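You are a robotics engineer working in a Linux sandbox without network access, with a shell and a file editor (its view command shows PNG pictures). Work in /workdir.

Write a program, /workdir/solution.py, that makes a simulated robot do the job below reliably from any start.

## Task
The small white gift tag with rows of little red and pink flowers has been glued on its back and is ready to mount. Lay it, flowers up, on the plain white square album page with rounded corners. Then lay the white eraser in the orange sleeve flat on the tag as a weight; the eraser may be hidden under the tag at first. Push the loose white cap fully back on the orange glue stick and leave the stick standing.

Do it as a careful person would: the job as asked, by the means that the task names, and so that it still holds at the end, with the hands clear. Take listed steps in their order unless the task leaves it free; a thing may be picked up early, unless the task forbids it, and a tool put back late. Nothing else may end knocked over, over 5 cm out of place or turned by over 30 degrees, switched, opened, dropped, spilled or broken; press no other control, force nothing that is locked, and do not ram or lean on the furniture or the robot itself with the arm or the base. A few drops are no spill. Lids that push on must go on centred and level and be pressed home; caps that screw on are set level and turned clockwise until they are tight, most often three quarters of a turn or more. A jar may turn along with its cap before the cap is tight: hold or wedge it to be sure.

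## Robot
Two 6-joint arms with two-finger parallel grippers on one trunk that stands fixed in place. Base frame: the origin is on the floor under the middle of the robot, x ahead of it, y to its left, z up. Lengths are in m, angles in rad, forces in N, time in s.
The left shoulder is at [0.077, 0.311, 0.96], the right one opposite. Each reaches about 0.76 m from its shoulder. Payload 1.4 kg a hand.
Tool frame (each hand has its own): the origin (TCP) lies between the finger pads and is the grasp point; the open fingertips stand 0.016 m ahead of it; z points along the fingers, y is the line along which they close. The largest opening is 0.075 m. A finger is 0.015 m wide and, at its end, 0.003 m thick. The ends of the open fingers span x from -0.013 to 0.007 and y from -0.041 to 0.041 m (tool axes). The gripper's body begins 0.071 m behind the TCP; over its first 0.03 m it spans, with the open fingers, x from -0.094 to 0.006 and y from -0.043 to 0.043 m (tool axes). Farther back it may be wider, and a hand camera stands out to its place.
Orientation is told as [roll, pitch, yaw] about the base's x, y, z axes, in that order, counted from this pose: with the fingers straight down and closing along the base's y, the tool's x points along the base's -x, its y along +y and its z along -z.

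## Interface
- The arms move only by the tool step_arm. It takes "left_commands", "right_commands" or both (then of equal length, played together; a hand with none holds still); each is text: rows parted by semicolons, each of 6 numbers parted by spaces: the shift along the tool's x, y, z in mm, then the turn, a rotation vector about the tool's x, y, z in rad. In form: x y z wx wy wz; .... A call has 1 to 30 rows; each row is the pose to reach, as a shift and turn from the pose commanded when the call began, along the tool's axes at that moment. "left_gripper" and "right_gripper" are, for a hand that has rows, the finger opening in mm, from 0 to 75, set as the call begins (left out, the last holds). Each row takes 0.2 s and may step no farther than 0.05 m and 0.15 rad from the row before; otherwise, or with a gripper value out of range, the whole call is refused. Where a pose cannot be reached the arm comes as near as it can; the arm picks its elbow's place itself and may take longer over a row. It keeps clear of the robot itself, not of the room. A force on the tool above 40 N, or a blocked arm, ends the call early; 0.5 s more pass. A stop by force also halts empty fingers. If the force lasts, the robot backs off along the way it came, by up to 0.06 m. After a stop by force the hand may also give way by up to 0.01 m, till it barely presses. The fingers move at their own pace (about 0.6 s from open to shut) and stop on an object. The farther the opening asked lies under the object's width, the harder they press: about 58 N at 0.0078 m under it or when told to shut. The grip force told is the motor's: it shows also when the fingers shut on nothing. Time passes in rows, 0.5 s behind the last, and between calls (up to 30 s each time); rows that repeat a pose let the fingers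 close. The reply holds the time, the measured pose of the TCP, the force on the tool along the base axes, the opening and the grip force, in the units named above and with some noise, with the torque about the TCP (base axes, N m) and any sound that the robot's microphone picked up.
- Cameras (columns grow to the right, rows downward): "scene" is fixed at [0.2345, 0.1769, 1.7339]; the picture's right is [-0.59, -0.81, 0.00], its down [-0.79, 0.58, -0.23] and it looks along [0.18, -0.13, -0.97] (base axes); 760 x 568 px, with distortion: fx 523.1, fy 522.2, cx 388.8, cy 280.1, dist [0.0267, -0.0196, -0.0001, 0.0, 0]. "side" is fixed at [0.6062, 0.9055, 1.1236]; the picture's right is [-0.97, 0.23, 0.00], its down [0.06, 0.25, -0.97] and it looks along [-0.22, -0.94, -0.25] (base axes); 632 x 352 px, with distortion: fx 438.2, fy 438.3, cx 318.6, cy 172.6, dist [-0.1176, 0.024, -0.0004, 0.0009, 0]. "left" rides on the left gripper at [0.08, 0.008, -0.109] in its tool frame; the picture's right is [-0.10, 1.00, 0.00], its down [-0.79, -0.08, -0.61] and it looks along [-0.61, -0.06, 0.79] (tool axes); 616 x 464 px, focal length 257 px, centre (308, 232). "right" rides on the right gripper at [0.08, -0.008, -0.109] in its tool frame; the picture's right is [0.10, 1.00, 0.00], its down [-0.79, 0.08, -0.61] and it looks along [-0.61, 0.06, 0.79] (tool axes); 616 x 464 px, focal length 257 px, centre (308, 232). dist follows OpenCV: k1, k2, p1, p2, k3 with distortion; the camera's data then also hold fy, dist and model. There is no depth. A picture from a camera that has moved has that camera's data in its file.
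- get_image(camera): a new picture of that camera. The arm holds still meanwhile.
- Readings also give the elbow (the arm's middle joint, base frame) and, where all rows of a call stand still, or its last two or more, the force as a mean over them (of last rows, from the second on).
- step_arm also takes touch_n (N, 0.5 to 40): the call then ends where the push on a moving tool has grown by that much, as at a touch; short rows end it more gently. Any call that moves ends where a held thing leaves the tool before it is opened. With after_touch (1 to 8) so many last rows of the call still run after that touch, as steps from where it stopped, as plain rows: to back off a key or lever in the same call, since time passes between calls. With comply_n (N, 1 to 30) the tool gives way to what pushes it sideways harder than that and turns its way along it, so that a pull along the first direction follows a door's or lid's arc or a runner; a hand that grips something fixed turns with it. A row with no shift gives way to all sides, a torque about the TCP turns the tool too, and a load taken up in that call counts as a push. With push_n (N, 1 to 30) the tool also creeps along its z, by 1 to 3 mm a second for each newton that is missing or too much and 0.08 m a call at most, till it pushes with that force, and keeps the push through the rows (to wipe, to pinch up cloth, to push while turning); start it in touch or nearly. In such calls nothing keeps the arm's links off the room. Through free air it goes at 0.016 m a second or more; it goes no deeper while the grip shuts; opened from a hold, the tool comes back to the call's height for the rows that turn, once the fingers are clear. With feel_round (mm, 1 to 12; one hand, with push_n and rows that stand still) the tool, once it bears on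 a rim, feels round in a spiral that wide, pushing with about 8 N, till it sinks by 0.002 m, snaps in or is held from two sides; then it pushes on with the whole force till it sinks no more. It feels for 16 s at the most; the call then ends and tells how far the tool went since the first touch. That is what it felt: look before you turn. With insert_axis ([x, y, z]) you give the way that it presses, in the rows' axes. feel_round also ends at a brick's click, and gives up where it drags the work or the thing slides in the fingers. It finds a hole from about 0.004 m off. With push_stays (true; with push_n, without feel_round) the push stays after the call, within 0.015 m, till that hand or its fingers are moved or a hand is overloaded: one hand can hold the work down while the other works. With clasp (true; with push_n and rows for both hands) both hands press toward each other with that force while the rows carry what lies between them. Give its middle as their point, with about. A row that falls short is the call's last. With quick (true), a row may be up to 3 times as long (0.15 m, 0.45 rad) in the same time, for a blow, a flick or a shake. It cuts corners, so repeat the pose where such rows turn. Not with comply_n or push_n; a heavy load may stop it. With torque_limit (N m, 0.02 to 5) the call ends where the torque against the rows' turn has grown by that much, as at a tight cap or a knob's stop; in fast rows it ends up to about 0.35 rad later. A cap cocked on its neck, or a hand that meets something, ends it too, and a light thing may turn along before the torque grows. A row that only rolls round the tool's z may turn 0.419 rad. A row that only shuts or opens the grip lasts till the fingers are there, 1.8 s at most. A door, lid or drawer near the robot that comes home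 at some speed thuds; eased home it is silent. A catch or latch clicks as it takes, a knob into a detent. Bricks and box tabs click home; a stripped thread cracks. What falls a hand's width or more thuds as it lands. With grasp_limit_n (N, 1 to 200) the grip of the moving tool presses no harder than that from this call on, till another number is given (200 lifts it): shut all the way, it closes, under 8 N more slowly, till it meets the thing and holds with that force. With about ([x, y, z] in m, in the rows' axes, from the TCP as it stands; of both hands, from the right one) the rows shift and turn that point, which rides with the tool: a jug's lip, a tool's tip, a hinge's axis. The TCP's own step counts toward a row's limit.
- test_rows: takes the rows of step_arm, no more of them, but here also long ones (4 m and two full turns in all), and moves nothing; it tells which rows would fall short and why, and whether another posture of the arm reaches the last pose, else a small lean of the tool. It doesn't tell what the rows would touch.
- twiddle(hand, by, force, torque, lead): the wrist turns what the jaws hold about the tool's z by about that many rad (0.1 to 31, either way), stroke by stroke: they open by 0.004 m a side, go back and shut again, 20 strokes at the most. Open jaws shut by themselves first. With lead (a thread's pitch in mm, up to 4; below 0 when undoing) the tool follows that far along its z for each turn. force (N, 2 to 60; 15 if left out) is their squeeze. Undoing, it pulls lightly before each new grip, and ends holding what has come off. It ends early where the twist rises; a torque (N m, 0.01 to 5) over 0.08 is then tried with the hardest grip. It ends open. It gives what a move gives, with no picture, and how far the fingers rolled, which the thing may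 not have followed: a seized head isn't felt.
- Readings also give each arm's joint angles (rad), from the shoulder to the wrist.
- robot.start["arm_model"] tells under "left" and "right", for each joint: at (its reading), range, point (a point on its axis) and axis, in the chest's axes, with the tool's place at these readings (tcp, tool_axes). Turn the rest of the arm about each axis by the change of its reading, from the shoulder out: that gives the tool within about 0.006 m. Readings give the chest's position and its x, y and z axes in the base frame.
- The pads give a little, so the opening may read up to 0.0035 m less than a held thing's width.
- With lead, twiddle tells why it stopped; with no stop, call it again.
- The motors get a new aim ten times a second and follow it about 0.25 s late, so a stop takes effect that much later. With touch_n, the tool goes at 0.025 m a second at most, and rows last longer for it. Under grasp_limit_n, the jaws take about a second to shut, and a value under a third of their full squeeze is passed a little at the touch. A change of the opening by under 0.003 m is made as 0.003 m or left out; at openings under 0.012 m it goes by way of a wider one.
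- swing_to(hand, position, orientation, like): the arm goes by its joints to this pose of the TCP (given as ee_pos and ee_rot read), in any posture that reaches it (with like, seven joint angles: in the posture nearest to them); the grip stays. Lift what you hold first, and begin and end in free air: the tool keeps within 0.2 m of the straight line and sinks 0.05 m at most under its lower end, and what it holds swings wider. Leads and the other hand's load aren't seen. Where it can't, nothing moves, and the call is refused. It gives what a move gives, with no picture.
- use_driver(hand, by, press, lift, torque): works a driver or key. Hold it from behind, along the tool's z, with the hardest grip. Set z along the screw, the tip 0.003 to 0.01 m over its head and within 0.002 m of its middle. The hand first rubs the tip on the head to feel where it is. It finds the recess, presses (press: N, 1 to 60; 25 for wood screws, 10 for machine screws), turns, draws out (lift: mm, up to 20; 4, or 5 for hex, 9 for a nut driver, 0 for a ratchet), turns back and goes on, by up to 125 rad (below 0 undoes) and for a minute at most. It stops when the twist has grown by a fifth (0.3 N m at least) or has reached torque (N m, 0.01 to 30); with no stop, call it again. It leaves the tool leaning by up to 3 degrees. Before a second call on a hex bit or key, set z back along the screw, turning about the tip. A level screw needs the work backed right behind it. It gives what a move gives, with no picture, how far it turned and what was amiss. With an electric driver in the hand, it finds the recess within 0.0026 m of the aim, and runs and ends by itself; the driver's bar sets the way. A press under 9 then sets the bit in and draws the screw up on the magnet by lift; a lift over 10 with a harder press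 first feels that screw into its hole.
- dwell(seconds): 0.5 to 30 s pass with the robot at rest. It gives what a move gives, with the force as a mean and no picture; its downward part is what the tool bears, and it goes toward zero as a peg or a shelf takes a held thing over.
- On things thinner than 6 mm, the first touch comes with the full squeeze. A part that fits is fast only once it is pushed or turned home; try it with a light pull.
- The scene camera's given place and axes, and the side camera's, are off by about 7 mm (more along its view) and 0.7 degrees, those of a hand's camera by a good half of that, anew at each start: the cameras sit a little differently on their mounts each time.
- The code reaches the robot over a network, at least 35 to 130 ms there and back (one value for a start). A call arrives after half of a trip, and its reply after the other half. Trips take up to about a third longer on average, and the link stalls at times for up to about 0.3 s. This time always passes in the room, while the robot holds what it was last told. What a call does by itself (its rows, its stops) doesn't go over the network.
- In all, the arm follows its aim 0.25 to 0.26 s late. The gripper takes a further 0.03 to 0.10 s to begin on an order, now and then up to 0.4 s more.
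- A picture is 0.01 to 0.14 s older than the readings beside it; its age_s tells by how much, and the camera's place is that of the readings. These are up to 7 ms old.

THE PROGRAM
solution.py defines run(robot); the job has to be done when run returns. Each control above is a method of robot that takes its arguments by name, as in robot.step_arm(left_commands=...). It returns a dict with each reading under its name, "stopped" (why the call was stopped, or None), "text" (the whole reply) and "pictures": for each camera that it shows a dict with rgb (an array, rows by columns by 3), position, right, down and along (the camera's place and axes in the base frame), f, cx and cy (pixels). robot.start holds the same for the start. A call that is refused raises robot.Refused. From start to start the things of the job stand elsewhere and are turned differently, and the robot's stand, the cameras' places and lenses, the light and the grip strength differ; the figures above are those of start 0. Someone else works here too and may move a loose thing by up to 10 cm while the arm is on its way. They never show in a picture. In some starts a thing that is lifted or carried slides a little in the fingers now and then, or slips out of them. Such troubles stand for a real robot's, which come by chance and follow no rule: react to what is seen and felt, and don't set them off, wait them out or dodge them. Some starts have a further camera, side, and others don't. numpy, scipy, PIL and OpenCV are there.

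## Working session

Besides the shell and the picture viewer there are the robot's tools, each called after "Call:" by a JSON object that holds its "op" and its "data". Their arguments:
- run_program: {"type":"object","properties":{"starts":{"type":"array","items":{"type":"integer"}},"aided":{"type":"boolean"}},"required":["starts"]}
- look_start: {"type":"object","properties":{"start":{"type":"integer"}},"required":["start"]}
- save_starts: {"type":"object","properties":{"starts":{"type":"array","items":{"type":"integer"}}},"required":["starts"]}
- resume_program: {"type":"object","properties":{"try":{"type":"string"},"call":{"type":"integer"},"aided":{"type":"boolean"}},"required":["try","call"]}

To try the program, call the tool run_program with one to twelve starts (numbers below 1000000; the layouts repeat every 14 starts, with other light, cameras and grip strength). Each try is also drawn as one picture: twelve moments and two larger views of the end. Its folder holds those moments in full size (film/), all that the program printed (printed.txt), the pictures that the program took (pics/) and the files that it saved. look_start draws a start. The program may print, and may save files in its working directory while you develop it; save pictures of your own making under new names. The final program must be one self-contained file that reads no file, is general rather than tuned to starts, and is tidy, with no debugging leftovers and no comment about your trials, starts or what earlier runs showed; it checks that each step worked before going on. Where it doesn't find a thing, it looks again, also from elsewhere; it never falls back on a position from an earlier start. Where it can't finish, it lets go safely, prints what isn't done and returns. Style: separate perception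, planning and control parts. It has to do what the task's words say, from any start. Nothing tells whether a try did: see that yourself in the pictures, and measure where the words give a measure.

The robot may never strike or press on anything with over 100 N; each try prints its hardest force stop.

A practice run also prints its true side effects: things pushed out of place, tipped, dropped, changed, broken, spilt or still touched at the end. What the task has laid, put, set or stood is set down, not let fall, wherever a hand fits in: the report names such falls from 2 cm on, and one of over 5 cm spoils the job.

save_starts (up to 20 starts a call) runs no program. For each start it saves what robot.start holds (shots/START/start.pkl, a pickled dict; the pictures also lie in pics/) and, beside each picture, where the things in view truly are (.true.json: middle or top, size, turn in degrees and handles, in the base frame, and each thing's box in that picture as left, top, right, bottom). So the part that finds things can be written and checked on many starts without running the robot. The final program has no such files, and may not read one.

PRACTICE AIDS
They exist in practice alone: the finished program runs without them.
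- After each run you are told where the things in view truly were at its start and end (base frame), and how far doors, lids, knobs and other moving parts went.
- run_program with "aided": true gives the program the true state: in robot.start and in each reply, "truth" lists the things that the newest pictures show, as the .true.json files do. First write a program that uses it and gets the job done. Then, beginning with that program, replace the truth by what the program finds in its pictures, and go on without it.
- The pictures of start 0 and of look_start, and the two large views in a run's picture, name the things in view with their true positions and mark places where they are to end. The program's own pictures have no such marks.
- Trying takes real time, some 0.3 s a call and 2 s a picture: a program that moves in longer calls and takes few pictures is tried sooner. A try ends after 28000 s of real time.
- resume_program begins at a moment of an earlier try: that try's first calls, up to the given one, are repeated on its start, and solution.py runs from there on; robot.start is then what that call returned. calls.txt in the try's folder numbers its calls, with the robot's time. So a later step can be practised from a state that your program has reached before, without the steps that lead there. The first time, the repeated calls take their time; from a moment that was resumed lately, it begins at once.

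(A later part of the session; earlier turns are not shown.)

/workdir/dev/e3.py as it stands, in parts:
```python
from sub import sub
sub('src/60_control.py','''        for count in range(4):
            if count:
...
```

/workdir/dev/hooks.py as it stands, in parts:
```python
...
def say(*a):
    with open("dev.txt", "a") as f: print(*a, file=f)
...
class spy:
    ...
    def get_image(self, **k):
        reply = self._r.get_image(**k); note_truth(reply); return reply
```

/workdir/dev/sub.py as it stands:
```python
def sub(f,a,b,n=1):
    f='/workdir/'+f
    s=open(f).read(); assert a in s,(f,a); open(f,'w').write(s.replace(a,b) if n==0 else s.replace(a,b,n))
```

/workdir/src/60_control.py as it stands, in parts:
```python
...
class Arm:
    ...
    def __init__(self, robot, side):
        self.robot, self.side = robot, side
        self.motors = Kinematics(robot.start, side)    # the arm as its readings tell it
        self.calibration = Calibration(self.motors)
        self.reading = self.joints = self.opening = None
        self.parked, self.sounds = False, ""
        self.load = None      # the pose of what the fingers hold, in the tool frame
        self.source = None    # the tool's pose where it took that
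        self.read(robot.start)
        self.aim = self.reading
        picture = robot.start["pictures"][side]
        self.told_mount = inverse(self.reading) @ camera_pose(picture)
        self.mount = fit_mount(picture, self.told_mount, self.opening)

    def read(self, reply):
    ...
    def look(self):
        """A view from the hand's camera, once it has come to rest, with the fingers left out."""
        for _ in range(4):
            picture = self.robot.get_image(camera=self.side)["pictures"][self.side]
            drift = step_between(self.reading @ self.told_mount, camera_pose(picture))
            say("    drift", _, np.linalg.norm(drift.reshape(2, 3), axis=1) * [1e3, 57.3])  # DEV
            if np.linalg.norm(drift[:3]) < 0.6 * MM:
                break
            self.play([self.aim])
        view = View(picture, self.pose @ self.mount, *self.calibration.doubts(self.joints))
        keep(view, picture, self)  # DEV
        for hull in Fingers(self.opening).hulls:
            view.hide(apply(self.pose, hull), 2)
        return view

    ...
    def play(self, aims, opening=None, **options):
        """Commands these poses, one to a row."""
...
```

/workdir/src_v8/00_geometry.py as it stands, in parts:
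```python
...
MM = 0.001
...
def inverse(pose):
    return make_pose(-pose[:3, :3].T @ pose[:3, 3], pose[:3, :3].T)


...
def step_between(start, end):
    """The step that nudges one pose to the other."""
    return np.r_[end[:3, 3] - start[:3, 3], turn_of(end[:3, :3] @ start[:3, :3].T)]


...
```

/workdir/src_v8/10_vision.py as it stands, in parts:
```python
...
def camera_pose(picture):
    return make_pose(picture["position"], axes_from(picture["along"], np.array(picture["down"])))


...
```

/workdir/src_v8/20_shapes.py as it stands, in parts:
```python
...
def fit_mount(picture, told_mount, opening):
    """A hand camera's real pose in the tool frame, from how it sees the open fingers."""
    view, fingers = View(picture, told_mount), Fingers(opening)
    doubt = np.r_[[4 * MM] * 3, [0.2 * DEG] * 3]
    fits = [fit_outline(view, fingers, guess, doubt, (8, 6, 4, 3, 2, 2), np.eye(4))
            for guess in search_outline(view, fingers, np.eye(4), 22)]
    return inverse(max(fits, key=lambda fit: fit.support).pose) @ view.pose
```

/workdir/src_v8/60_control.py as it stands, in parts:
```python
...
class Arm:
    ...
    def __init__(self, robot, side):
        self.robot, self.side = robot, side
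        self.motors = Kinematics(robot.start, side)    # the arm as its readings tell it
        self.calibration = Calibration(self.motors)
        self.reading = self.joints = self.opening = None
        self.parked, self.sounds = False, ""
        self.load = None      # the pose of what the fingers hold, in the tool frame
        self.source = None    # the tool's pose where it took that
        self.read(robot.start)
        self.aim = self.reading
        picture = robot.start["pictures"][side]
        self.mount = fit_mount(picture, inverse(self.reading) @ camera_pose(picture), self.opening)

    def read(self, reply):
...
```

```bash
cd /workdir && cat src/70_job*
```

```text
# ======================================================================================
# The job
# ======================================================================================

class Scene:
    """Where the things were seen last, and the ways to look for them."""

    def __init__(self, robot):
        self.robot, self.places = robot, {}

    def survey(self, *kinds):
        """Notes where the scene camera shows these things."""
        picture = self.robot.get_image(camera="scene")["pictures"]["scene"]
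        view = View(picture)
        keep(view, picture)  # DEV
        for kind in kinds:
            sighting = locate(view, kind)
            if sighting:
                self.places[kind] = kind.grounded(view, sighting.pose)
        return view

    def likely_places(self, arm, kind):
        """Places to look for a thing, from the likeliest to a sweep over the arm's side."""
        if kind in self.places:
            yield self.places.pop(kind)
        if arm.load is None:
            arm.park()
        view, base = self.survey(kind), arm.kinematics.base
        if kind in self.places:
            yield self.places.pop(kind)
        yield from sorted(kind.hints(view), key=lambda hint: level_distance(hint[:3, 3], base))[:3]
        for reach, angle in product((0.40, 0.54), (0, 25, -20, 45)):
            toward_middle = heading(-np.sign(base[1]) * angle * DEG)
            yield flat_pose(base * [1, 1, 0] + reach * toward_middle + kind.height * UP)

    def note(self, arm, kind, sighting):
        """Keeps what a hand's camera has shown, and lets the arm's calibration learn from it."""
        pose = arm.calibration.level_by(arm.joints, sighting.pose, kind.height, kind.levels)
        self.places[kind] = pose
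        return pose

    def look_for(self, arm, kind, place):
        """The thing's pose as the hand's camera shows it from above that place, or None."""
        for _ in range(2):
            arm.travel(self.planner(arm).looking(place))
            sighting = locate(arm.look(), kind, place)
            if not sighting:
                break
            aimed_at, place = place, self.note(arm, kind, sighting)
            if level_distance(aimed_at[:3, 3], place[:3, 3]) < 0.06:
                return place
        return None

    def seek(self, arm, kind):
        """Looks in place after place till it has the thing's pose."""
        for place in self.likely_places(arm, kind):
            pose = self.look_for(arm, kind, place)
            if pose is not None:
                return pose
        raise Trouble(f"the {kind.name} is not to be seen")

    def recall(self, arm, kind):
        return self.places[kind] if kind in self.places else self.seek(arm, kind)

    def track(self, arm, kind, view=None, leeway=0.015):
        """Measures a thing anew from close by and makes sure that it has stayed in place."""
        expected, view = self.places.pop(kind), view or arm.look()
        sighting = relocate(view, kind, expected, leeway)
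        if not sighting:
            raise Trouble(f"the {kind.name} is no longer in its place")
        pose = self.note(arm, kind, sighting)
        say("  track", kind.name, step_between(expected, pose) * np.repeat([1e3, 57.3], 3))  # DEV
        if level_distance(pose[:3, 3], expected[:3, 3]) > leeway:
            raise Trouble(f"the {kind.name} has moved")
        return pose

    def planner(self, arm):
        """A planner that keeps clear of the stick and, with the left hand, of the cap."""
        standing = [(STICK_KIND, NECK_TOP)] + [(CAP_KIND, CAP_HEIGHT)] * (arm.side == "left")
        return Planner(arm.kinematics, [(self.places[kind][:3, 3], height)
                                        for kind, height in standing if kind in self.places])


class Step:
    """One step of the job.

    Its `attempt` looks, acts and checks, and raises Trouble in order to be tried again. `aim` tells
    the step in words, and `opening` is that of the fingers round the thing to take.
    """

    TRIES = 6
    aim, opening = "", FULL_OPENING

    def __init__(self, scene, arm):
        self.scene, self.arm = scene, arm

    def carry_out(self):
        """Tries till the step has worked, and tells whether it has."""
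        reason = None
        for count in range(self.TRIES):
            try:
                if count:
                    self.back_off(start_over=count % 2 == 0)
                self.attempt()
                return True
            except Trouble as trouble:
                reason = trouble
                res("TROUBLE", reason, true_all(self.arm.robot))  # DEV
                if isinstance(trouble, Impasse):
                    break
        with suppress(Trouble):
            self.give_up()
        print(f"Not done: {self.aim}, because {reason}.")
        return False

    def attempt(self):
        raise NotImplementedError

    def back_off(self, start_over):
        """Gets clear after a failure; to start over, it also empties the hand."""
        self.arm.lift(0.02, pace=0.005)
        if start_over:
            self.put_back()

    def give_up(self):
        self.arm.lift(0.02, pace=0.005)
        self.put_back()

    def put_back(self):
        """Sets down what the hand holds where it was taken."""
        arm = self.arm
        if arm.load is not None:
            arm.climb()
            arm.move(arm.aloft(arm.source), shifted(arm.source, 0.02 * UP))
            arm.move(arm.source, pace=0.004)
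            self.release()

    def grasp(self, thing, width, force):
        """Shuts the fingers on the thing that stands between them at this pose."""
        arm = self.arm
        load, source = inverse(arm.pose) @ thing, arm.pose
        load[1, 3] = 0    # the fingers centre it
        arm.grip(0, 6, grasp_limit_n=force)
        if abs(arm.opening - width) > 6 * MM:
            arm.grip(self.opening)
            raise Trouble("the fingers have missed")
        arm.load, arm.source = load, source

    def release(self):
        self.arm.load = None
        self.arm.grip(self.opening, 4)
        self.arm.lift(0.05, pace=0.008, hold=1)

    def check_grip(self):
        if self.arm.opening < 8 * MM:
            self.arm.load = None
            raise Trouble("the load has slipped out of the fingers")

    def look_past_load(self, shape, hull):
        """Measures how the load sits in the hand by now, and gives the view with it left out."""
        self.check_grip()
        arm, view = self.arm, self.arm.look()
        old = arm.load  # DEV
        arm.load = locate_held(view, shape, arm.pose, arm.load)
        change = step_between(old, arm.load) * np.repeat([1e3, 57.3], 3)  # DEV
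        if abs(change).max() > 2.5: res("SLID", change)  # DEV
        view.hide(apply(arm.pose @ arm.load, hull), 2)
        return view


class TagStep(Step):
    aim, opening = "laying the tag on the page", TAG_OPENING

    def __init__(self, scene, arm):
        super().__init__(scene, arm)
        self.twist = 0.0    # how the tag is turned against the hand that holds it
        self.yaw = None     # how it was turned when it was last in the hand
        self.laid = None    # its pose on the page, shifted from the page's middle

    def attempt(self):
        if self.arm.load is None:
            if self.yaw is not None and self.lies_on_page():
                return
            if self.arm.source is not None:
                self.arm.park()
            view = self.scene.survey(TAG_KIND, PAGE_KIND, STICK_KIND, CAP_KIND)
            eraser = self.bare_eraser(view)
            if eraser is None:
                self.take(TAG_KIND, (3, 8))
            else:
                self.draw_to_edge(view, eraser)
                self.take(FALLEN_TAG_KIND, (8, 18))
        self.lay()
        if not self.lies_on_page():
            raise Trouble("the tag does not lie on the page")

    def bare_eraser(self, view):
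        """The eraser's pose if two cameras agree that the tag does not lie on it, or else None."""
        sighting = locate(view, ERASER_KIND)
        if not sighting or sighting.quality < 0.62:
            return None
        return self.scene.look_for(self.arm, ERASER_KIND, ERASER_KIND.grounded(view, sighting.pose))

    def draw_to_edge(self, view, eraser):
        """A tag that lies flat on the table is drawn along till it overhangs the table's edge."""
        scene, arm = self.scene, self.arm
        others = [eraser, scene.recall(arm, PAGE_KIND)]
        edge = locate_table_edge(view, eraser)
        arm.grip(STROKE_OPENING, 1)
        for _ in range(16):
            tag = scene.seek(arm, FALLEN_TAG_KIND)
            if apply(inverse(edge), tag[:3, 3])[0] < 0.09:
                arm.travel(Planner.along_edge(edge, tag))
                tag, view = scene.track(arm, FALLEN_TAG_KIND, leeway=0.025), arm.look()
                view.hide(apply(tag, TAG.corners))
                edge = locate_table_edge(view, tag)
            berth = scene.planner(arm).tag_berth(tag, edge, others)
            ahead, aside, _ = apply(inverse(berth), tag[:3, 3])
            skew = wrapped(yaw_of(tag) - yaw_of(berth), np.pi)
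            res("  stroke", round(ahead / MM), round(aside / MM), round(skew / DEG), "edge", (edge[:3, 3] / MM).round(), (tag[:2, 3] / MM).round(), true_all(arm.robot)[:30])  # DEV
            if ahead < 3 * MM and abs(aside) < 0.03 and abs(skew) < 15 * DEG:
                return
            start, end = scene.planner(arm).tag_stroke(tag, berth)
            arm.move(shifted(start, 0.03 * UP), hold=1)
            arm.move(start, end, pace=0.006, hold=1)
            arm.lift(0.03, pace=0.006)
        raise Trouble("the fallen tag does not get to the table's edge")

    def take(self, kind, rise):
        """Slips one finger under the overhanging edge, and pinches while that finger rises by so
        many mm ahead and up."""
        scene, arm = self.scene, self.arm
        tag = scene.seek(arm, kind)
        if kind is TAG_KIND:
            scene.places[ERASER_KIND] = flat_pose([*tag[:2, 3], TABLE], yaw_of(tag) + np.pi / 2)
        arm.grip(self.opening, 1)
        arm.travel(scene.planner(arm).tag_pick(tag).tip_at(tag, -42, 18))
        tag = scene.track(arm, kind, leeway=0.025)
        pinch = scene.planner(arm).tag_pick(tag)
        arm.settle(pinch.tip_at(tag, -36, -8), (1.5 * MM, 1.2 * MM))
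        tag = scene.track(arm, kind)
        arm.settle(pinch.tip_at(tag, -34, -8), (1.5 * MM, 1.0 * MM))
        arm.move(pinch.tip_at(tag, -15, -8), pace=0.004)
        arm.move(pinch.tip_at(tag, -13.5, -2.5), pace=0.003)
        arm.move(shifted(arm.pose, MM * (rise[0] * pinch.ahead + rise[1] * UP)), pace=0.003,
                 hold=2, opening=0, grasp_limit_n=35)
        source = arm.pose
        arm.lift(25 * MM, pace=0.006, hold=1)
        if not card_shows(arm.look(), arm.pose):
            raise Trouble("the tag is not between the fingers")
        arm.load, arm.source = np.eye(4), source
        self.yaw = yaw_of(scene.places.pop(kind))
        self.twist = self.yaw - pinch.yaw

    def track_page(self, leeway):
        view = self.arm.look()
        view.hide(apply(self.arm.pose, PINCHED_TAG), 2)
        return self.scene.track(self.arm, PAGE_KIND, view, leeway)

    def lay(self):
        """Sets the tag's far edge on the page, opens and draws the finger out from under it."""
        scene, arm = self.scene, self.arm
        scene.survey(PAGE_KIND)
        page = scene.recall(arm, PAGE_KIND)
        pinch = scene.planner(arm).tag_lay(page, arm.pose)
        arm.move(shifted(pinch.laying(page, 25), -0.02 * pinch.ahead), hold=1)
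        page = self.track_page(0.04)
        pinch = scene.planner(arm).tag_lay(page, arm.pose)
        arm.move(pinch.laying(page, 13), pace=0.006, hold=1)
        page = self.track_page(0.015)
        arm.settle(pinch.laying(page, 4.5), (1.5 * MM, 1.5 * MM), TIP)
        arm.load, self.yaw = None, pinch.yaw + self.twist
        arm.grip(8 * MM, 3)
        arm.move(pinch.lowering(page, 14 * DEG, self.opening), pinch.tip_at(page, -38, 11),
                 pace=0.003, opening=self.opening)
        arm.move(pinch.tip_at(page, -46, 40))

    def lies_on_page(self):
        """Whether the tag lies on the page; it notes where."""
        scene, arm = self.scene, self.arm
        arm.grip(FULL_OPENING, 1)
        page = scene.recall(arm, PAGE_KIND)
        arm.travel(scene.planner(arm).looking(page))
        view = arm.look()
        tag = locate_flowers(view, page, self.yaw)
        if tag is not None:
            view.hide(apply(tag, TAG.corners), 1)
        page = scene.track(arm, PAGE_KIND, view, 0.12)
        tag = locate_flowers(arm.look(), page, self.yaw)
        if tag is None or level_distance(tag[:3, 3], page[:3, 3]) > 0.03:
            return False
        self.laid = shifted(tag, -page[:3, 3])
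        res("tag on page", self.laid[:2, 3] / MM, round(wrapped(yaw_of(tag) - yaw_of(page), np.pi / 2) / DEG), true_offset(self.arm.robot, "floral tag", "album page"))  # DEV
        return True

    def back_off(self, start_over):
        """The tag stays in the hand, since it is hard to take again."""
        super().back_off(start_over=False)

    def release(self):
        arm = self.arm
        arm.load = None
        arm.grip(self.opening, 3)
        arm.move(shifted(arm.pose, -0.025 * heading(bearing(arm.pose[:3, 2]))), pace=0.004)


class EraserStep(Step):
    aim, opening = "laying the eraser on the tag", FULL_OPENING

    def __init__(self, scene, arm, laid_tag):
        super().__init__(scene, arm)
        self.laid_tag = laid_tag
        self.dip = None    # of the fingers that hold the eraser

    def tag(self):
        return shifted(self.laid_tag, self.scene.recall(self.arm, PAGE_KIND)[:3, 3])

    def attempt(self):
        if self.arm.load is None:
            self.take()
        self.lay()
        self.inspect()

    def take(self):
        scene, arm = self.scene, self.arm
        arm.grip(self.opening, 1)
        tag, eraser = self.tag(), scene.seek(arm, ERASER_KIND)
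        arm.move(scene.planner(arm).eraser_pick(eraser, tag).at(eraser, 0, 50), hold=1)
        eraser = scene.track(arm, ERASER_KIND)
        taking = scene.planner(arm).eraser_pick(eraser, tag)
        arm.settle(taking.at(eraser, 2, 17, TIP), (2 * MM, 3 * MM), TIP)
        eraser = scene.track(arm, ERASER_KIND)
        arm.settle(taking.at(eraser, 2, 5.5, TIP), (1.5 * MM, 1.2 * MM), TIP)
        self.grasp(eraser, ERASER_LENGTH, 40)
        self.dip = taking.dip
        arm.lift(20 * MM, pace=0.006, hold=1)
        self.look_past_load(SLEEVE, ERASER_CORNERS)

    def lay(self):
        """Lowers the eraser in steps, and at each looks anew at it and at the page."""
        scene, arm = self.scene, self.arm
        laying = scene.planner(arm).eraser_lay(self.tag(), self.dip)

        def over_tag(up):
            yaw = bearing(laying.rotation @ arm.load[:3, 0])
            return flat_pose(self.tag()[:3, 3] + up * MM * UP, yaw) @ inverse(arm.load)

        for up, pace, leeway in ((25, 0.012, 0.025), (13, 0.005, 0.015)):
            arm.move(over_tag(up), pace=pace, hold=1)
            scene.track(arm, PAGE_KIND, self.look_past_load(SLEEVE, ERASER_CORNERS), leeway)
            res("  eraser z", (apply(arm.pose @ arm.load, 6 * MM * UP) - scene.places[PAGE_KIND][:3, 3]) / MM, true_offset(arm.robot, "eraser", "album page")[1:2])  # DEV
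        arm.settle(over_tag(3), (3 * MM, 1.2 * MM), arm.load[:3, 3])
        res("  eraser release", (apply(arm.pose @ arm.load, 6 * MM * UP) - scene.places[PAGE_KIND][:3, 3]) / MM)  # DEV
        scene.places[ERASER_KIND] = arm.pose @ arm.load
        self.release()

    def inspect(self):
        """Makes sure that the eraser lies flat in the middle of the tag."""
        view = self.arm.look()
        weight = locate_near(view, WEIGHT_KIND, self.scene.places[ERASER_KIND], 45)
        if not weight:
            raise Trouble("the eraser does not lie flat where it was laid")
        view.hide(apply(weight.pose, ERASER_CORNERS))
        self.scene.track(self.arm, PAGE_KIND, view)
        res("eraser", (weight.position - self.tag()[:3, 3]) / MM, true_offset(self.arm.robot, "eraser", "floral tag"))  # DEV
        if level_distance(weight.position, self.tag()[:3, 3]) > 0.012:
            raise Trouble("the eraser does not lie on the tag")
        if not flowers_show(view, self.tag()):
            raise Impasse("the tag no longer shows on the page")


class CapStep(Step):
    aim, opening = "pushing the cap on the glue stick", CAP_OPENING

    def __init__(self, scene, arm):
        super().__init__(scene, arm)
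        self.dip = self.yaw = None    # of the fingers that hold the cap over the stick
        self.hooked = self.home = False

    @property
    def engaged(self):
        """Whether the held cap is on the neck, so that lifting it may lift the stick."""
        return self.hooked and self.arm.load is not None

    @property
    def mouth(self):
        """The middle of the cap's opening, in the tool frame."""
        return self.arm.load[:3, 3]

    def attempt(self):
        if not self.home:
            if self.arm.load is None:
                self.take()
            if not self.engaged:
                self.hook()
            self.work_on()
            self.press_home()
        self.inspect()

    def take(self):
        scene, arm = self.scene, self.arm
        self.hooked = False
        arm.grip(self.opening, 1)
        scene.survey(STICK_KIND, CAP_KIND)
        stick, cap = scene.seek(arm, STICK_KIND), scene.seek(arm, CAP_KIND)
        taking = scene.planner(arm).cap_pick(cap, stick)
        arm.move(taking.at(cap, 0, 110), taking.at(cap, 0, 60), hold=1)
        arm.settle(taking.at(scene.track(arm, CAP_KIND), -1.5, 28), (1.2 * MM, 2 * MM))
        cap = scene.track(arm, CAP_KIND, leeway=0.005)
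        self.grasp(flat_pose(cap[:3, 3], taking.yaw), 2 * CAP_RADIUS, 30)
        self.dip = taking.dip
        self.look_past_load(HELD_CAP, CAP_HULL)

    def cap_at(self, place, ahead=0, up=0, tilt=(0, 0)):
        """The tool pose with the cap's mouth this many mm from the place, and its left edge raised
        and its near edge dipped by so many degrees."""
        mouth = place + MM * (ahead * heading(self.yaw) + up * UP)
        rotation = turn(UP * self.yaw) @ turn([tilt[0] * DEG, -tilt[1] * DEG, 0])
        return make_pose(mouth, rotation) @ inverse(self.arm.load)

    def track_neck(self, leeway):
        view = self.look_past_load(HELD_CAP, CAP_HULL)
        return apply(self.scene.track(self.arm, STICK_KIND, view, leeway), NECK_TOP * UP)

    def hook(self):
        """The cap fits too closely to be aimed on straight. Its near edge is dipped and drawn
        against the neck, which centres the stick, and then it is turned level."""
        arm, planner, dipped = self.arm, self.scene.planner(self.arm), (0, HOOK_TILT)
        stick = self.scene.recall(arm, STICK_KIND)
        if planner.capping_comfort(stick, self.dip) < 0:
            raise Trouble("the cap is not held so that it reaches the stick")
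        self.yaw, arm.sounds = planner.outward(stick), ""
        top = self.cap_at(apply(stick, NECK_TOP * UP), 0, 32)
        arm.move(shifted(arm.pose, max(0, top[2, 3] - arm.pose[2, 3] - 0.01) * UP), top, hold=1)
        arm.move(self.cap_at(self.track_neck(0.025), -7, 12, dipped), pace=0.005, hold=1)
        for _ in range(5):
            neck = self.track_neck(0.015)
            goal = self.cap_at(neck, -7, 2, dipped)
            miss = (apply(goal, self.mouth) - apply(arm.pose, self.mouth)) @ turn(self.yaw * UP)
            res("  over neck", miss / MM, true_offset(arm.robot, "glue stick cap", "glue stick")[1:2])  # DEV
            if np.all(np.abs(miss) < (3 * MM, 1.2 * MM, 1.5 * MM)):
                break
            arm.settle(goal, (1.5 * MM, 1 * MM), self.mouth, 3)
        arm.move(self.cap_at(neck, 4, 1.5, dipped), pace=0.002)
        self.hooked = True
        levelling = ((4, -1.5, 15), (3, -3, 10), (1.5, -5, 5), (0, -6, 0))
        arm.move(*(self.cap_at(neck, ahead, up, (0, tilt)) for ahead, up, tilt in levelling),
                 pace=0.002)

    def seat(self):
        """How far the neck reaches into the held cap, and how far it is off the cap's middle."""
        self.check_grip()
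        view, cap = self.arm.look(), self.arm.pose @ self.arm.load
        neck = locate_neck(view, cap, self.scene.places[STICK_KIND][:3, 3])
        if neck is None:
            raise Trouble("the stick is not to be seen under the cap")
        self.scene.places[STICK_KIND] = flat_pose([*apply(neck, -NECK_TOP * UP)[:2], TABLE])
        mouth = apply(inverse(neck), cap[:3, 3])
        res("  seat", -mouth / MM, "tilt", turn(-self.yaw * UP) @ neck[:3, 2] / DEG * [1, 1, 0], "z %.1f" % ((TABLE + NECK_TOP - cap[2, 3]) / MM), self.arm.sounds, true_cap(self.arm.robot))  # DEV
        return -mouth[2], np.hypot(*mouth[:2])

    def above_foot(self):
        """The place at the height of the cap's mouth that lies right above the stick's foot."""
        return np.r_[self.scene.places[STICK_KIND][:2, 3], apply(self.arm.pose, self.mouth)[2]]

    def push(self, force, rock=0):
        """Pushes from right above the stick's foot, while the cap rocks round by some degrees."""
        tilts = [rock * heading(angle * DEG)[:2] for angle in range(0, 361, 30)] if rock else []
        poses = [self.cap_at(self.above_foot(), tilt=tilt) for tilt in [(0, 0), *tilts, (0, 0)]]
        self.arm.press(poses, self.mouth, force)

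    def work_on(self):
        """Works the cap over the neck with a light push."""
        arm = self.arm
        depth, off_centre = self.seat()
        for force, rock in ((2.5, 0), (3.5, 0), (3, 5), (4, 7), (6, 0), (4, 7)):
            if off_centre > 2.5 * MM:
                arm.lift(4 * MM, pace=0.003)
                arm.settle(self.cap_at(self.above_foot()), (1 * MM, 2 * MM), self.mouth, 3)
            self.push(force, rock)
            depth, off_centre = self.seat()
            if depth > 5 * MM:
                return
        raise Trouble("the cap does not go over the neck")

    def press_home(self):
        """Pushes harder step by step till the cap snaps home, and eases off before it lets go."""
        for force in (5, 9, 12, 15, 18, 21):
            self.push(force)
            depth = self.seat()[0]
            if "snap" in self.arm.sounds:
                break
        self.push(force / 2)
        self.seat()
        self.push(0.5)
        if "snap" not in self.arm.sounds and depth < SEATED_DEPTH - 1 * MM:
            raise Trouble("the cap does not go home")
        self.scene.places[CAPPED_KIND] = self.scene.places.pop(STICK_KIND)
        self.home = True
        self.release()

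    def inspect(self):
        """Makes sure that the stick stands with the cap on it."""
        stick = self.scene.seek(self.arm, CAPPED_KIND)
        if not is_capped(self.arm.look(), stick):
            self.scene.places[STICK_KIND], self.home = stick, False
            raise Trouble("the cap is not on the stick")

    def lift_off(self):
        """Lifts the cap off the neck; if the stick comes along, it is set down again."""
        self.push(0)
        resting, self.hooked = self.arm.pose, False
        self.arm.lift(10 * MM, pace=0.003)
        with suppress(Trouble):
            self.hooked = self.seat()[0] > -4 * MM
        if self.hooked:
            self.arm.move(resting, pace=0.003)

    def back_off(self, start_over):
        if self.engaged:
            self.lift_off()
        if not self.engaged:
            super().back_off(start_over)

    def give_up(self):
        """A cap that is on the neck is left there."""
        if self.engaged:
            self.push(0.5)
            self.release()
        else:
            super().give_up()


def clear_away(arm):
    """Parks the arm; if it is held up on the way, it rises a little and tries once more."""
    try:
        arm.park()
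    except Trouble:
        with suppress(Trouble):
            arm.lift(0.03)
            arm.park()
    if not arm.parked:
        print(f"Not done: taking the {arm.side} hand clear.")


def run(robot):
    robot = spy(robot)  # DEV
    scene, left, right = Scene(robot), Arm(robot, "left"), Arm(robot, "right")
    clear_away(right)
    tag_step = TagStep(scene, left)
    if tag_step.carry_out():
        EraserStep(scene, left, tag_step.laid).carry_out()
    else:
        print(f"Not done: {EraserStep.aim}, because the tag is not on the page.")
    clear_away(left)
    CapStep(scene, right).carry_out()
    clear_away(right)
    scene.survey()  # DEV
    res("END", true_all(robot))  # DEV
```

```bash
cd /workdir && cat dev/drift.sh; ls; ls -d */ | head -30; grep -h "drift" $(ls -d runs/070* tries/070* 070* 2>/dev/null | head -1)/*/printed.txt 2>/dev/null | head -60
```

```text
grep -h "drift" /workdir/runs/$1_*/dev.txt | tr -d '[]' | python3 -c "
import sys,numpy as np
q=np.array([l.split()[1:] for l in sys.stdin],float)
for c in range(4):
    s=q[q[:,0]==c]
    if len(s): print(c,len(s),np.percentile(s[:,1],[50,75,90,97,100]).round(2),np.percentile(s[:,2],[50,75,90,97,100]).round(2))"
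__pycache__
crops.py
dev
final_a.py
final_b.py
mk.sh
mkfinal.sh
mont.py
pics
plot.py
runs
shots
solution.py
src
src_v1
src_v2
src_v3
src_v4
src_v5
src_v6
src_v7
src_v8
start0
summ.py
v
__pycache__/
dev/
pics/
runs/
shots/
src/
src_v1/
src_v2/
src_v3/
src_v4/
src_v5/
src_v6/
src_v7/
src_v8/
start0/
v/
```

```bash
cd /workdir && ls runs | tail -5; grep -h "drift" runs/070_*/dev.txt | tr -d '[]' | awk '{printf "%s:%.1f/%.2f ", $2,$3,$4; if ($2==3) printf "\n"}' | head -70; dev/drift.sh 069; dev/drift.sh 070
```

```text
069_start81
069_start89
069_start95
069_start97
070_start216
0:1.0/0.06 1:0.9/0.05 2:0.9/0.04 3:0.9/0.02 
0:2.3/0.18 1:2.3/0.18 2:2.4/0.18 3:2.4/0.19 
0:2.4/0.18 1:2.4/0.18 2:2.4/0.18 3:2.4/0.18 
0:2.2/0.13 1:2.2/0.13 2:2.2/0.13 3:2.2/0.13 
0:2.6/0.25 1:2.4/0.14 2:2.4/0.14 3:2.4/0.15 
0:2.7/0.17 1:2.7/0.18 2:2.7/0.18 3:2.7/0.18 
0:1.1/0.10 1:1.3/0.15 2:1.3/0.15 3:1.3/0.14 
0:1.1/0.13 1:1.2/0.13 2:1.3/0.12 3:1.3/0.18 
0:0.9/0.03 1:1.0/0.04 2:0.8/0.05 3:0.8/0.05 
0:0.9/0.06 1:0.8/0.05 2:0.9/0.04 3:0.8/0.04 
0:0.9/0.09 1:0.7/0.09 2:0.7/0.09 3:1.0/0.18 
0:0.9/0.04 1:0.8/0.05 2:0.8/0.06 3:0.9/0.07 
0:2.0/0.12 1:1.9/0.12 2:2.0/0.13 3:2.0/0.13 
0:1.4/0.11 1:1.4/0.11 2:1.6/0.11 3:1.6/0.11 
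0:1.7/0.15 1:1.6/0.11 2:1.6/0.13 3:1.7/0.15 
0:0.6/0.09 1:0.5/0.09 0:0.6/0.06 0:0.9/0.14 1:0.9/0.14 2:0.9/0.15 3:0.9/0.15 
0:0.9/0.13 1:0.9/0.11 2:0.8/0.11 3:0.8/0.10 
0:0.8/0.12 1:0.8/0.12 2:0.9/0.12 3:0.9/0.12 
0:0.8/0.09 1:0.9/0.08 2:0.8/0.09 3:0.8/0.08 
0:1.2/0.14 1:1.2/0.10 2:1.2/0.10 3:1.3/0.10 
0:1.4/0.08 1:1.5/0.08 2:1.4/0.08 3:1.5/0.09 
0:1.4/0.18 1:1.4/0.11 2:1.4/0.11 3:1.4/0.10 
0:0.7/0.09 1:0.7/0.09 2:0.8/0.09 3:0.7/0.09 
0:0.8/0.07 1:0.8/0.08 2:0.8/0.08 3:0.7/0.07 
0:1.0/0.11 1:1.0/0.09 2:1.0/0.09 3:1.0/0.10 
0:1.3/0.17 1:0.9/0.10 2:0.9/0.10 3:0.9/0.10 
0:0.8/0.08 1:0.7/0.07 2:0.8/0.07 3:0.8/0.07 
0:0.8/0.08 1:0.8/0.08 2:0.8/0.08 3:0.8/0.08 
0:0.7/0.05 1:0.6/0.04 2:0.7/0.04 3:0.7/0.04 
0:1.1/0.13 1:1.1/0.12 2:1.2/0.12 3:1.1/0.12 
0:0.5/0.06 0:0.5/0.06 0 34 [0.96 1.43 2.29 2.65 2.71] [0.11 0.14 0.18 0.18 0.25]
1 31 [0.98 1.45 2.33 2.47 2.71] [0.1  0.12 0.15 0.18 0.18]
2 30 [0.97 1.53 2.37 2.48 2.71] [0.11 0.13 0.15 0.18 0.18]
3 30 [0.98 1.55 2.36 2.48 2.71] [0.1  0.15 0.18 0.18 0.19]Traceback (most recent call last):
  File "<string>", line 5, in <module>
    s=q[q[:,0]==c]
        ~^^^^^
IndexError: too many indices for array: array is 1-dimensional, but 2 were indexed
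```

```bash
cd /workdir/dev && python3 - <<'EOF'
from sub import sub
sub('src/60_control.py','''        """A view from the hand's camera, once it has come to rest, with the fingers left out."""
        for _ in range(4):
            picture = self.robot.get_image(camera=self.side)["pictures"][self.side]
            drift = step_between(self.reading @ self.told_mount, camera_pose(picture))
            say("    drift", _, np.linalg.norm(drift.reshape(2, 3), axis=1) * [1e3, 57.3])  # DEV
            if np.linalg.norm(drift[:3]) < 0.6 * MM:
                break
            self.play([self.aim])
''','''        """A view from the hand's camera, with the fingers left out."""
        picture = self.robot.get_image(camera=self.side)["pictures"][self.side]
''')
sub('src/60_control.py','''        self.told_mount = inverse(self.reading) @ camera_pose(picture)
        self.mount = fit_mount(picture, self.told_mount, self.opening)
''','''        self.mount = fit_mount(picture, inverse(self.reading) @ camera_pose(picture), self.opening)
''')
EOF
cd /workdir; grep -n told_mount src/* dev/*.py; ./mk.sh; cat dev/sum.sh dev/elb.py; cat src/50_planning.py
```

```text
src/20_shapes.py:142:def fit_mount(picture, told_mount, opening):
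src/20_shapes.py:144:    view, fingers = View(picture, told_mount), Fingers(opening)
dev/e3.py:13:            drift = step_between(self.reading @ self.told_mount, camera_pose(picture))
dev/e3.py:20:''','''        self.told_mount = inverse(self.reading) @ camera_pose(picture)
dev/e3.py:21:        self.mount = fit_mount(picture, self.told_mount, self.opening)
#!/bin/bash
cd /workdir; R=$1
python3 dev/margins.py $R | cut -c1-130; grep -H "TROUBLE\|rests" runs/${R}_*/res.txt | cut -c6-200
for d in runs/${R}_*; do echo ${d##*start} $(grep -c "  seat" $d/res.txt) $(grep -m1 "  seat" $d/res.txt | cut -c7-28) $(grep "  seat" $d/res.txt | tail -1 | sed 's/.* z //') $(grep "^eraser" $d/res.txt | sed 's/.*true//' | cut -c1-40); done; cat runs/${R}_*/printed.txt | grep -v "^ " | cut -c1-200 | head
import glob,re,sys,pickle,numpy as np
rows=[]
for d in sorted(sum([glob.glob(f'/workdir/runs/{r}_*') for r in sys.argv[1:]],[])):
    t=open(d+'/dev.txt').read(); t=t[t.find('plan move the cap'):]
    dip=re.search(r'\((-?\d+), (\d+)\)',t).group(2)
    tr=[np.array(m.split(),float) for m in re.findall(r'track glue stick \[(.*?)\]',t)]
    seat=np.array(re.search(r'RES   seat \[(.*?)\]',t).group(1).split(),float)
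    el=[]
    with open(d+'/pics.pkl','rb') as f:
        while True:
            try: p=pickle.load(f)
            except EOFError: break
            if p['side']=='right' and p['load'] is not None: el.append(p['joints'][2])
    s=int(d.split('start')[1])
    rows.append((min(el),s%14,d[-12:],dip,[round(float(np.hypot(*x[:2])),1) for x in tr[1:4]],seat[1:].round(1).tolist(),t.count('RES SLID')))
for r in sorted(rows): print('%.2f'%r[0],*r[1:])

# ======================================================================================
# Planning: hand poses, and the choice between them
# ======================================================================================

SAFE_HEIGHT = TABLE + 0.14    # the tool passes over everything in the work area
ROBOT_FRONT = 0.10            # a low hand's body stays ahead of this, clear of the robot's shelf
FULL_OPENING = 75 * MM
TAG_OPENING = 14 * MM
STROKE_OPENING = 22 * MM
CAP_OPENING = 42 * MM
TAG_AHEAD = 40 * MM           # how far the held tag stands out of the fingertips
HOOK_TILT = 22                # degrees that the cap leans while it is hooked over the neck
TIP = (0, 0, FINGERTIP)       # the point between the fingertips, in the tool's axes
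CAMERA = MM * np.array([80, 0, -109])


class Attitude:
    """How a hand is turned: where its fingers head, how steeply they dip, and its roll."""

    def __init__(self, yaw, dip, roll=0.0):
        self.yaw, self.dip, self.ahead = yaw, dip, heading(yaw)
        along = np.cos(dip) * self.ahead - np.sin(dip) * UP
        self.rotation = turn(along * roll) @ axes_from(along, heading(yaw + np.pi / 2))

    def at(self, thing, ahead, up, point=(0, 0, 0)):
        """The tool pose with its point this many mm ahead of the thing's origin and above it."""
        target = thing[:3, 3] + MM * (ahead * self.ahead + up * UP)
        return make_pose(target - self.rotation @ point, self.rotation)


class Pinch(Attitude):
    """One finger above the other, to hold a card by its faces."""

    def __init__(self, yaw, dip):
        super().__init__(yaw, dip, np.pi / 2)

    def tip_at(self, thing, ahead, up, opening=TAG_OPENING):
        """The same as `at` for the inner edge of the lower fingertip."""
        return self.at(thing, ahead, up, (0, -opening / 2, FINGERTIP))

    def laying(self, page, lift=0.0):
        """The held tag's far edge is this many mm over its place on the page."""
        return shifted(self.lowering(page, self.dip, 0), lift * MM * UP)

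    def lowering(self, page, slope, opening):
        """The tag slopes by this angle from the fingertip to its far edge, which is in place."""
        ahead, up = 25 - TAG_AHEAD / MM * np.cos(slope), 1 + TAG_AHEAD / MM * np.sin(slope)
        return self.tip_at(page, ahead, up, opening)


def filled(corners):
    """The corners of a convex part and points between them."""
    shares = np.linspace(0, 1, 6)[:, None]
    return np.vstack([one + shares * (other - one) for one, other in combinations(corners, 2)])


# The gripper's body, the wrist and the camera's bracket, as boxes in the tool's axes.
HAND_BODY = MM * np.vstack([filled(np.array(list(product(*spans)), float)) for spans in (
    ((7, -94), (-50, 50), (-68, -120)), ((0, -90), (-40, 40), (-120, -220)),
    ((0, 92), (-18, 18), (-100, -122)))])


def gap(points, obstacles):
    """The points' least distance from standing things, each given by its foot and its height."""
    gaps = [np.maximum(np.hypot(*(points - foot)[:, :2].T) - 14 * MM, points[:, 2] - TABLE - height)
            for foot, height in obstacles]
    return np.min(gaps, initial=1.0)


def clearance(poses, opening, obstacles):
    """How far the hand keeps from the obstacles, from the table and from the robot."""
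    fingers = np.vstack([filled(hull) for hull in Fingers(opening).hulls[:4]])
    body = np.vstack([apply(pose, HAND_BODY) for pose in poses])
    points = np.vstack([body] + [apply(pose, fingers) for pose in poses])
    rearmost, _, lowest = body.min(0)
    return min(gap(points, obstacles), 3 * (lowest - TABLE), rearmost - ROBOT_FRONT)


class Planner:
    """Chooses for one arm the attitudes that it reaches with room to spare, clear of obstacles."""

    def __init__(self, kinematics, obstacles):
        self.kinematics, self.obstacles = kinematics, obstacles

    def outward(self, pose):
        """The bearing from the shoulder to the pose."""
        return bearing(pose[:3, 3] - self.kinematics.base)

    def facing(self, yaw, pose):
        """Of the two ways along a line, the one that leads away from the shoulder."""
        return self.outward(pose) + wrapped(yaw - self.outward(pose), np.pi)

    def margin(self, pose):
        return self.kinematics.posture(pose)[1]

    def comfort(self, poses, opening, passed=()):
        """1 where all is well with room to spare, below 0 where the poses can't be taken."""
        room = clearance([*poses, *passed], opening, self.obstacles)
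        return min(1, min(map(self.margin, poses)) / 0.15, room / 0.02)

    @staticmethod
    def best(options, comfort, what):
        """Of the options, each (drawback, choice), the one with the most comfort less drawback."""
        top_score, top_choice = -np.inf, None
        for drawback, choice in sorted(options, key=lambda option: option[0]):
            if 1 - drawback <= top_score:
                break
            ease = comfort(choice)
            if ease > 0 and ease - drawback > top_score:
                top_score, top_choice = ease - drawback, choice
        if top_choice is None:
            raise Trouble(f"the arm finds no way to {what}")
        say("  plan", what, "score %.2f" % top_score, [(round(a.yaw / DEG), round(a.dip / DEG)) for a in np.ravel(top_choice) if hasattr(a, "dip")])  # DEV
        return top_choice

    def looking(self, place):
        """A pose at the safe height from which the hand's camera sees the place and round it."""
        up = (SAFE_HEIGHT - place[2, 3]) / MM
        poses = [Attitude(self.outward(place), dip * DEG).at(place, -back, up)
                 for dip, back in ((66, 40), (58, 65), (50, 100), (42, 150), (36, 200))]
        return next((pose for pose in poses if self.margin(pose) > 0.05), poses[-1])

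    def tag_pick(self, tag):
        """The lower finger goes under a long edge of the tag."""
        def comfort(pinch):
            poses = [pinch.tip_at(tag, -36, -8.4), pinch.tip_at(tag, -15, 33)]
            return self.comfort(poses, TAG_OPENING)

        options = [((dip - 31) / 30 + abs(skew) / 60,
                    Pinch(yaw_of(tag) + (side + skew) * DEG, dip * DEG))
                   for side, dip, skew in product((0, 180), (31, 35, 40, 45, 52), (0, -15, 15))]
        return self.best(options, comfort, "take the tag")

    @staticmethod
    def along_edge(edge, tag):
        """The camera looks along the table's edge from just inside, which hides its front face."""
        inside = edge @ flat_pose([30 * MM, apply(inverse(edge), tag[:3, 3])[1], 0])
        return Attitude(yaw_of(edge) - np.pi / 2, 72 * DEG).at(inside, -10, 140)

    def tag_berth(self, tag, edge, others):
        """A pose to draw the tag to, past the others, in which it overhangs the table's edge."""
        def comfort(berth):
            way = np.linspace(tag[:3, 3], berth[:3, 3], 12)[3:]
            room = min(level_distance(point, other[:3, 3]) for point in way for other in others)
            reach = self.margin(Pinch(yaw_of(berth), 35 * DEG).tip_at(berth, -40, -8))
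            return min(1, room / 0.1, reach / 0.15)

        abreast = apply(inverse(edge), tag[:3, 3])[1]
        options = [(2 * abs(aside), edge @ flat_pose([9 * MM, abreast + aside, 0]))
                   for aside in np.arange(-10, 11) * 0.02]
        return self.best(options, comfort, "draw the tag to the table's edge")

    def tag_stroke(self, tag, berth):
        """The start and the end for fingertips that press on the tag. It follows them half way."""
        toward = heading(bearing(berth[:3, 3] - tag[:3, 3]))
        length = min(level_distance(berth[:3, 3], tag[:3, 3]) + 0.02, 0.075)
        twist = np.clip(wrapped(yaw_of(berth) - yaw_of(tag), np.pi), -20 * DEG, 20 * DEG)
        ends = [(self.outward(tag) - twist, shifted(tag, -0.012 * toward)),
                (self.outward(tag) + twist, shifted(tag, (length - 0.012) * toward))]
        options = [((70 - dip) / 60,
                    [Attitude(yaw, dip * DEG).at(place, 0, -6, TIP) for yaw, place in ends])
                   for dip in (70, 62, 55, 48)]
        return self.best(options, lambda poses: self.comfort(poses, STROKE_OPENING), "draw the tag")

    def tag_lay(self, page, start):
        """The tag is to lie as square with the page as the arm allows."""
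        def comfort(pinch):
            poses = [pinch.laying(page, 30), pinch.laying(page), pinch.tip_at(page, -45, 10)]
            return self.comfort(poses, TAG_OPENING, between(start, poses[0], 4))

        options = []
        for side, skew in product((0, 90, 180, 270), (0, -10, 10, -20, 20, -32, 32, 45)):
            yaw = yaw_of(page) + (side + skew) * DEG
            aside = abs(wrapped(yaw - self.outward(page)))
            options += [(abs(skew) / 70 + (dip - 31) / 60 + aside / 5, Pinch(yaw, dip * DEG))
                        for dip in (31, 40, 50) if aside < 72 * DEG]
        return self.best(options, comfort, "lay the tag")

    def eraser_lays(self, tag, dip):
        """The options to lay the eraser, which is best laid along the tag."""
        return [(abs(skew) / 90, Attitude(self.facing(yaw_of(tag), tag) + skew * DEG, dip))
                for skew in (0, -12, 12, -24, 24, -45, 45)]

    def eraser_comfort(self, attitude, place):
        return self.comfort([attitude.at(place, 0, up) for up in (17, 55)], FULL_OPENING)

    def eraser_pick(self, eraser, tag):
        """It is taken by its ends, with a dip at which it can be laid on the tag, too."""
        def comfort(pair):
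            return min(self.eraser_comfort(pair[0], eraser), self.eraser_comfort(pair[1], tag))

        yaw = self.facing(yaw_of(eraser) + np.pi / 2, eraser)
        options = [(abs(dip - 62) / 80 + drawback, (Attitude(yaw, dip * DEG), laying))
                   for dip in (82, 72, 62, 55, 48, 42, 37)
                   for drawback, laying in self.eraser_lays(tag, dip * DEG)]
        return self.best(options, comfort, "move the eraser")[0]

    def eraser_lay(self, tag, dip):
        return self.best(self.eraser_lays(tag, dip),
                         lambda laying: self.eraser_comfort(laying, tag), "lay the eraser")

    def capping_comfort(self, stick, dip):
        """The elbow has to stay well bent, since near full stretch the arm sways and sticks."""
        return (self.margin(Attitude(self.outward(stick), dip).at(stick, 0, 136)) - 0.1) / 0.25

    def cap_pick(self, cap, stick):
        """It is taken in the camera's sight, with a dip at which it can be held over the stick."""
        def comfort(taking):
            poses = [taking.at(cap, 0, up) for up in (28, 70)]
            sight = np.vstack([np.linspace(apply(pose, CAMERA), cap[:3, 3] + height * UP, 16)
                               for pose in poses for height in (0, CAP_HEIGHT)])
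            return min(gap(sight, self.obstacles) / 0.012 - 0.5, self.comfort(poses, CAP_OPENING),
                       self.capping_comfort(stick, taking.dip))

        options = [(max((66 - dip) / 60, (dip - 66) / 30) + abs(skew) / 150,
                    Attitude(self.outward(cap) + skew * DEG, dip * DEG))
                   for dip in (82, 74, 66, 62, 58, 54, 50, 45, 40) for skew in range(-108, 109, 12)]
        return self.best(options, comfort, "move the cap")
```

Call:
{"op": "run_program", "data": {"starts": [118], "aided": true}}

```text
start 118: the program ran to its end; ended at 134 s after 113 calls; force stops 0; side effects: none; picture: runs/071_start118/film.png
truly, at the start (base frame, m): floral tag middle [0.499, 0.26, 0.772], turned -90.0 degrees; album page middle [0.531, -0.038, 0.76], turned 34.0 degrees; eraser middle [0.5, 0.26, 0.766], turned -90.0 degrees; glue stick middle [0.603, -0.134, 0.803], turned 88.0 degrees; glue stick cap middle [0.44, -0.15, 0.777], turned -90.0 degrees; glue core middle [0.603, -0.134, 0.823], slid to -0.0 (shut 0.0, open 0.012); glue stick knob middle [0.603, -0.134, 0.764], turned to -0.0 degrees (shut 0.0, open 720.0)
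truly, at the end (base frame, m): floral tag middle [0.532, -0.038, 0.761], turned -144.0 degrees; album page middle [0.531, -0.038, 0.76], turned 34.0 degrees; eraser middle [0.531, -0.039, 0.767], turned -145.0 degrees; glue stick middle [0.601, -0.135, 0.803], turned 89.0 degrees
truly, parts that move: glue core slides from 0 (shut) to 12 (open) mm: -0 at the start, -0 to -0 on the way, -0 at the end; glue stick knob turns from 0 (shut) to 720 (open) degrees: -0 at the start, -0 to -0 on the way, -0 at the end; clip jaw turns from 0 (shut) to 32 (open) degrees: 2 at the start, 2 to 2 on the way, 2 at the end; tag end turns from 0 (shut) to 80 (open) degrees: 0 at the start, 0 to 0 on the way, 0 at the end; tin lid turns from 0 (shut) to 115 (open) degrees: -0 at the start, -0 to -0 on the way, -0 at the end; booklet cover turns from 0 (shut) to 178 (open) degrees: -0 at the start, -0 to -0 on the way, -0 at the end; tag end turns from 0 (shut) to 80 (open) degrees: -0 at the start, -0 to -0 on the way, -0 at the end; tag end turns from 0 (shut) to 80 (open) degrees: 0 at the start, 0 to 0 on the way, 0 at the end
```

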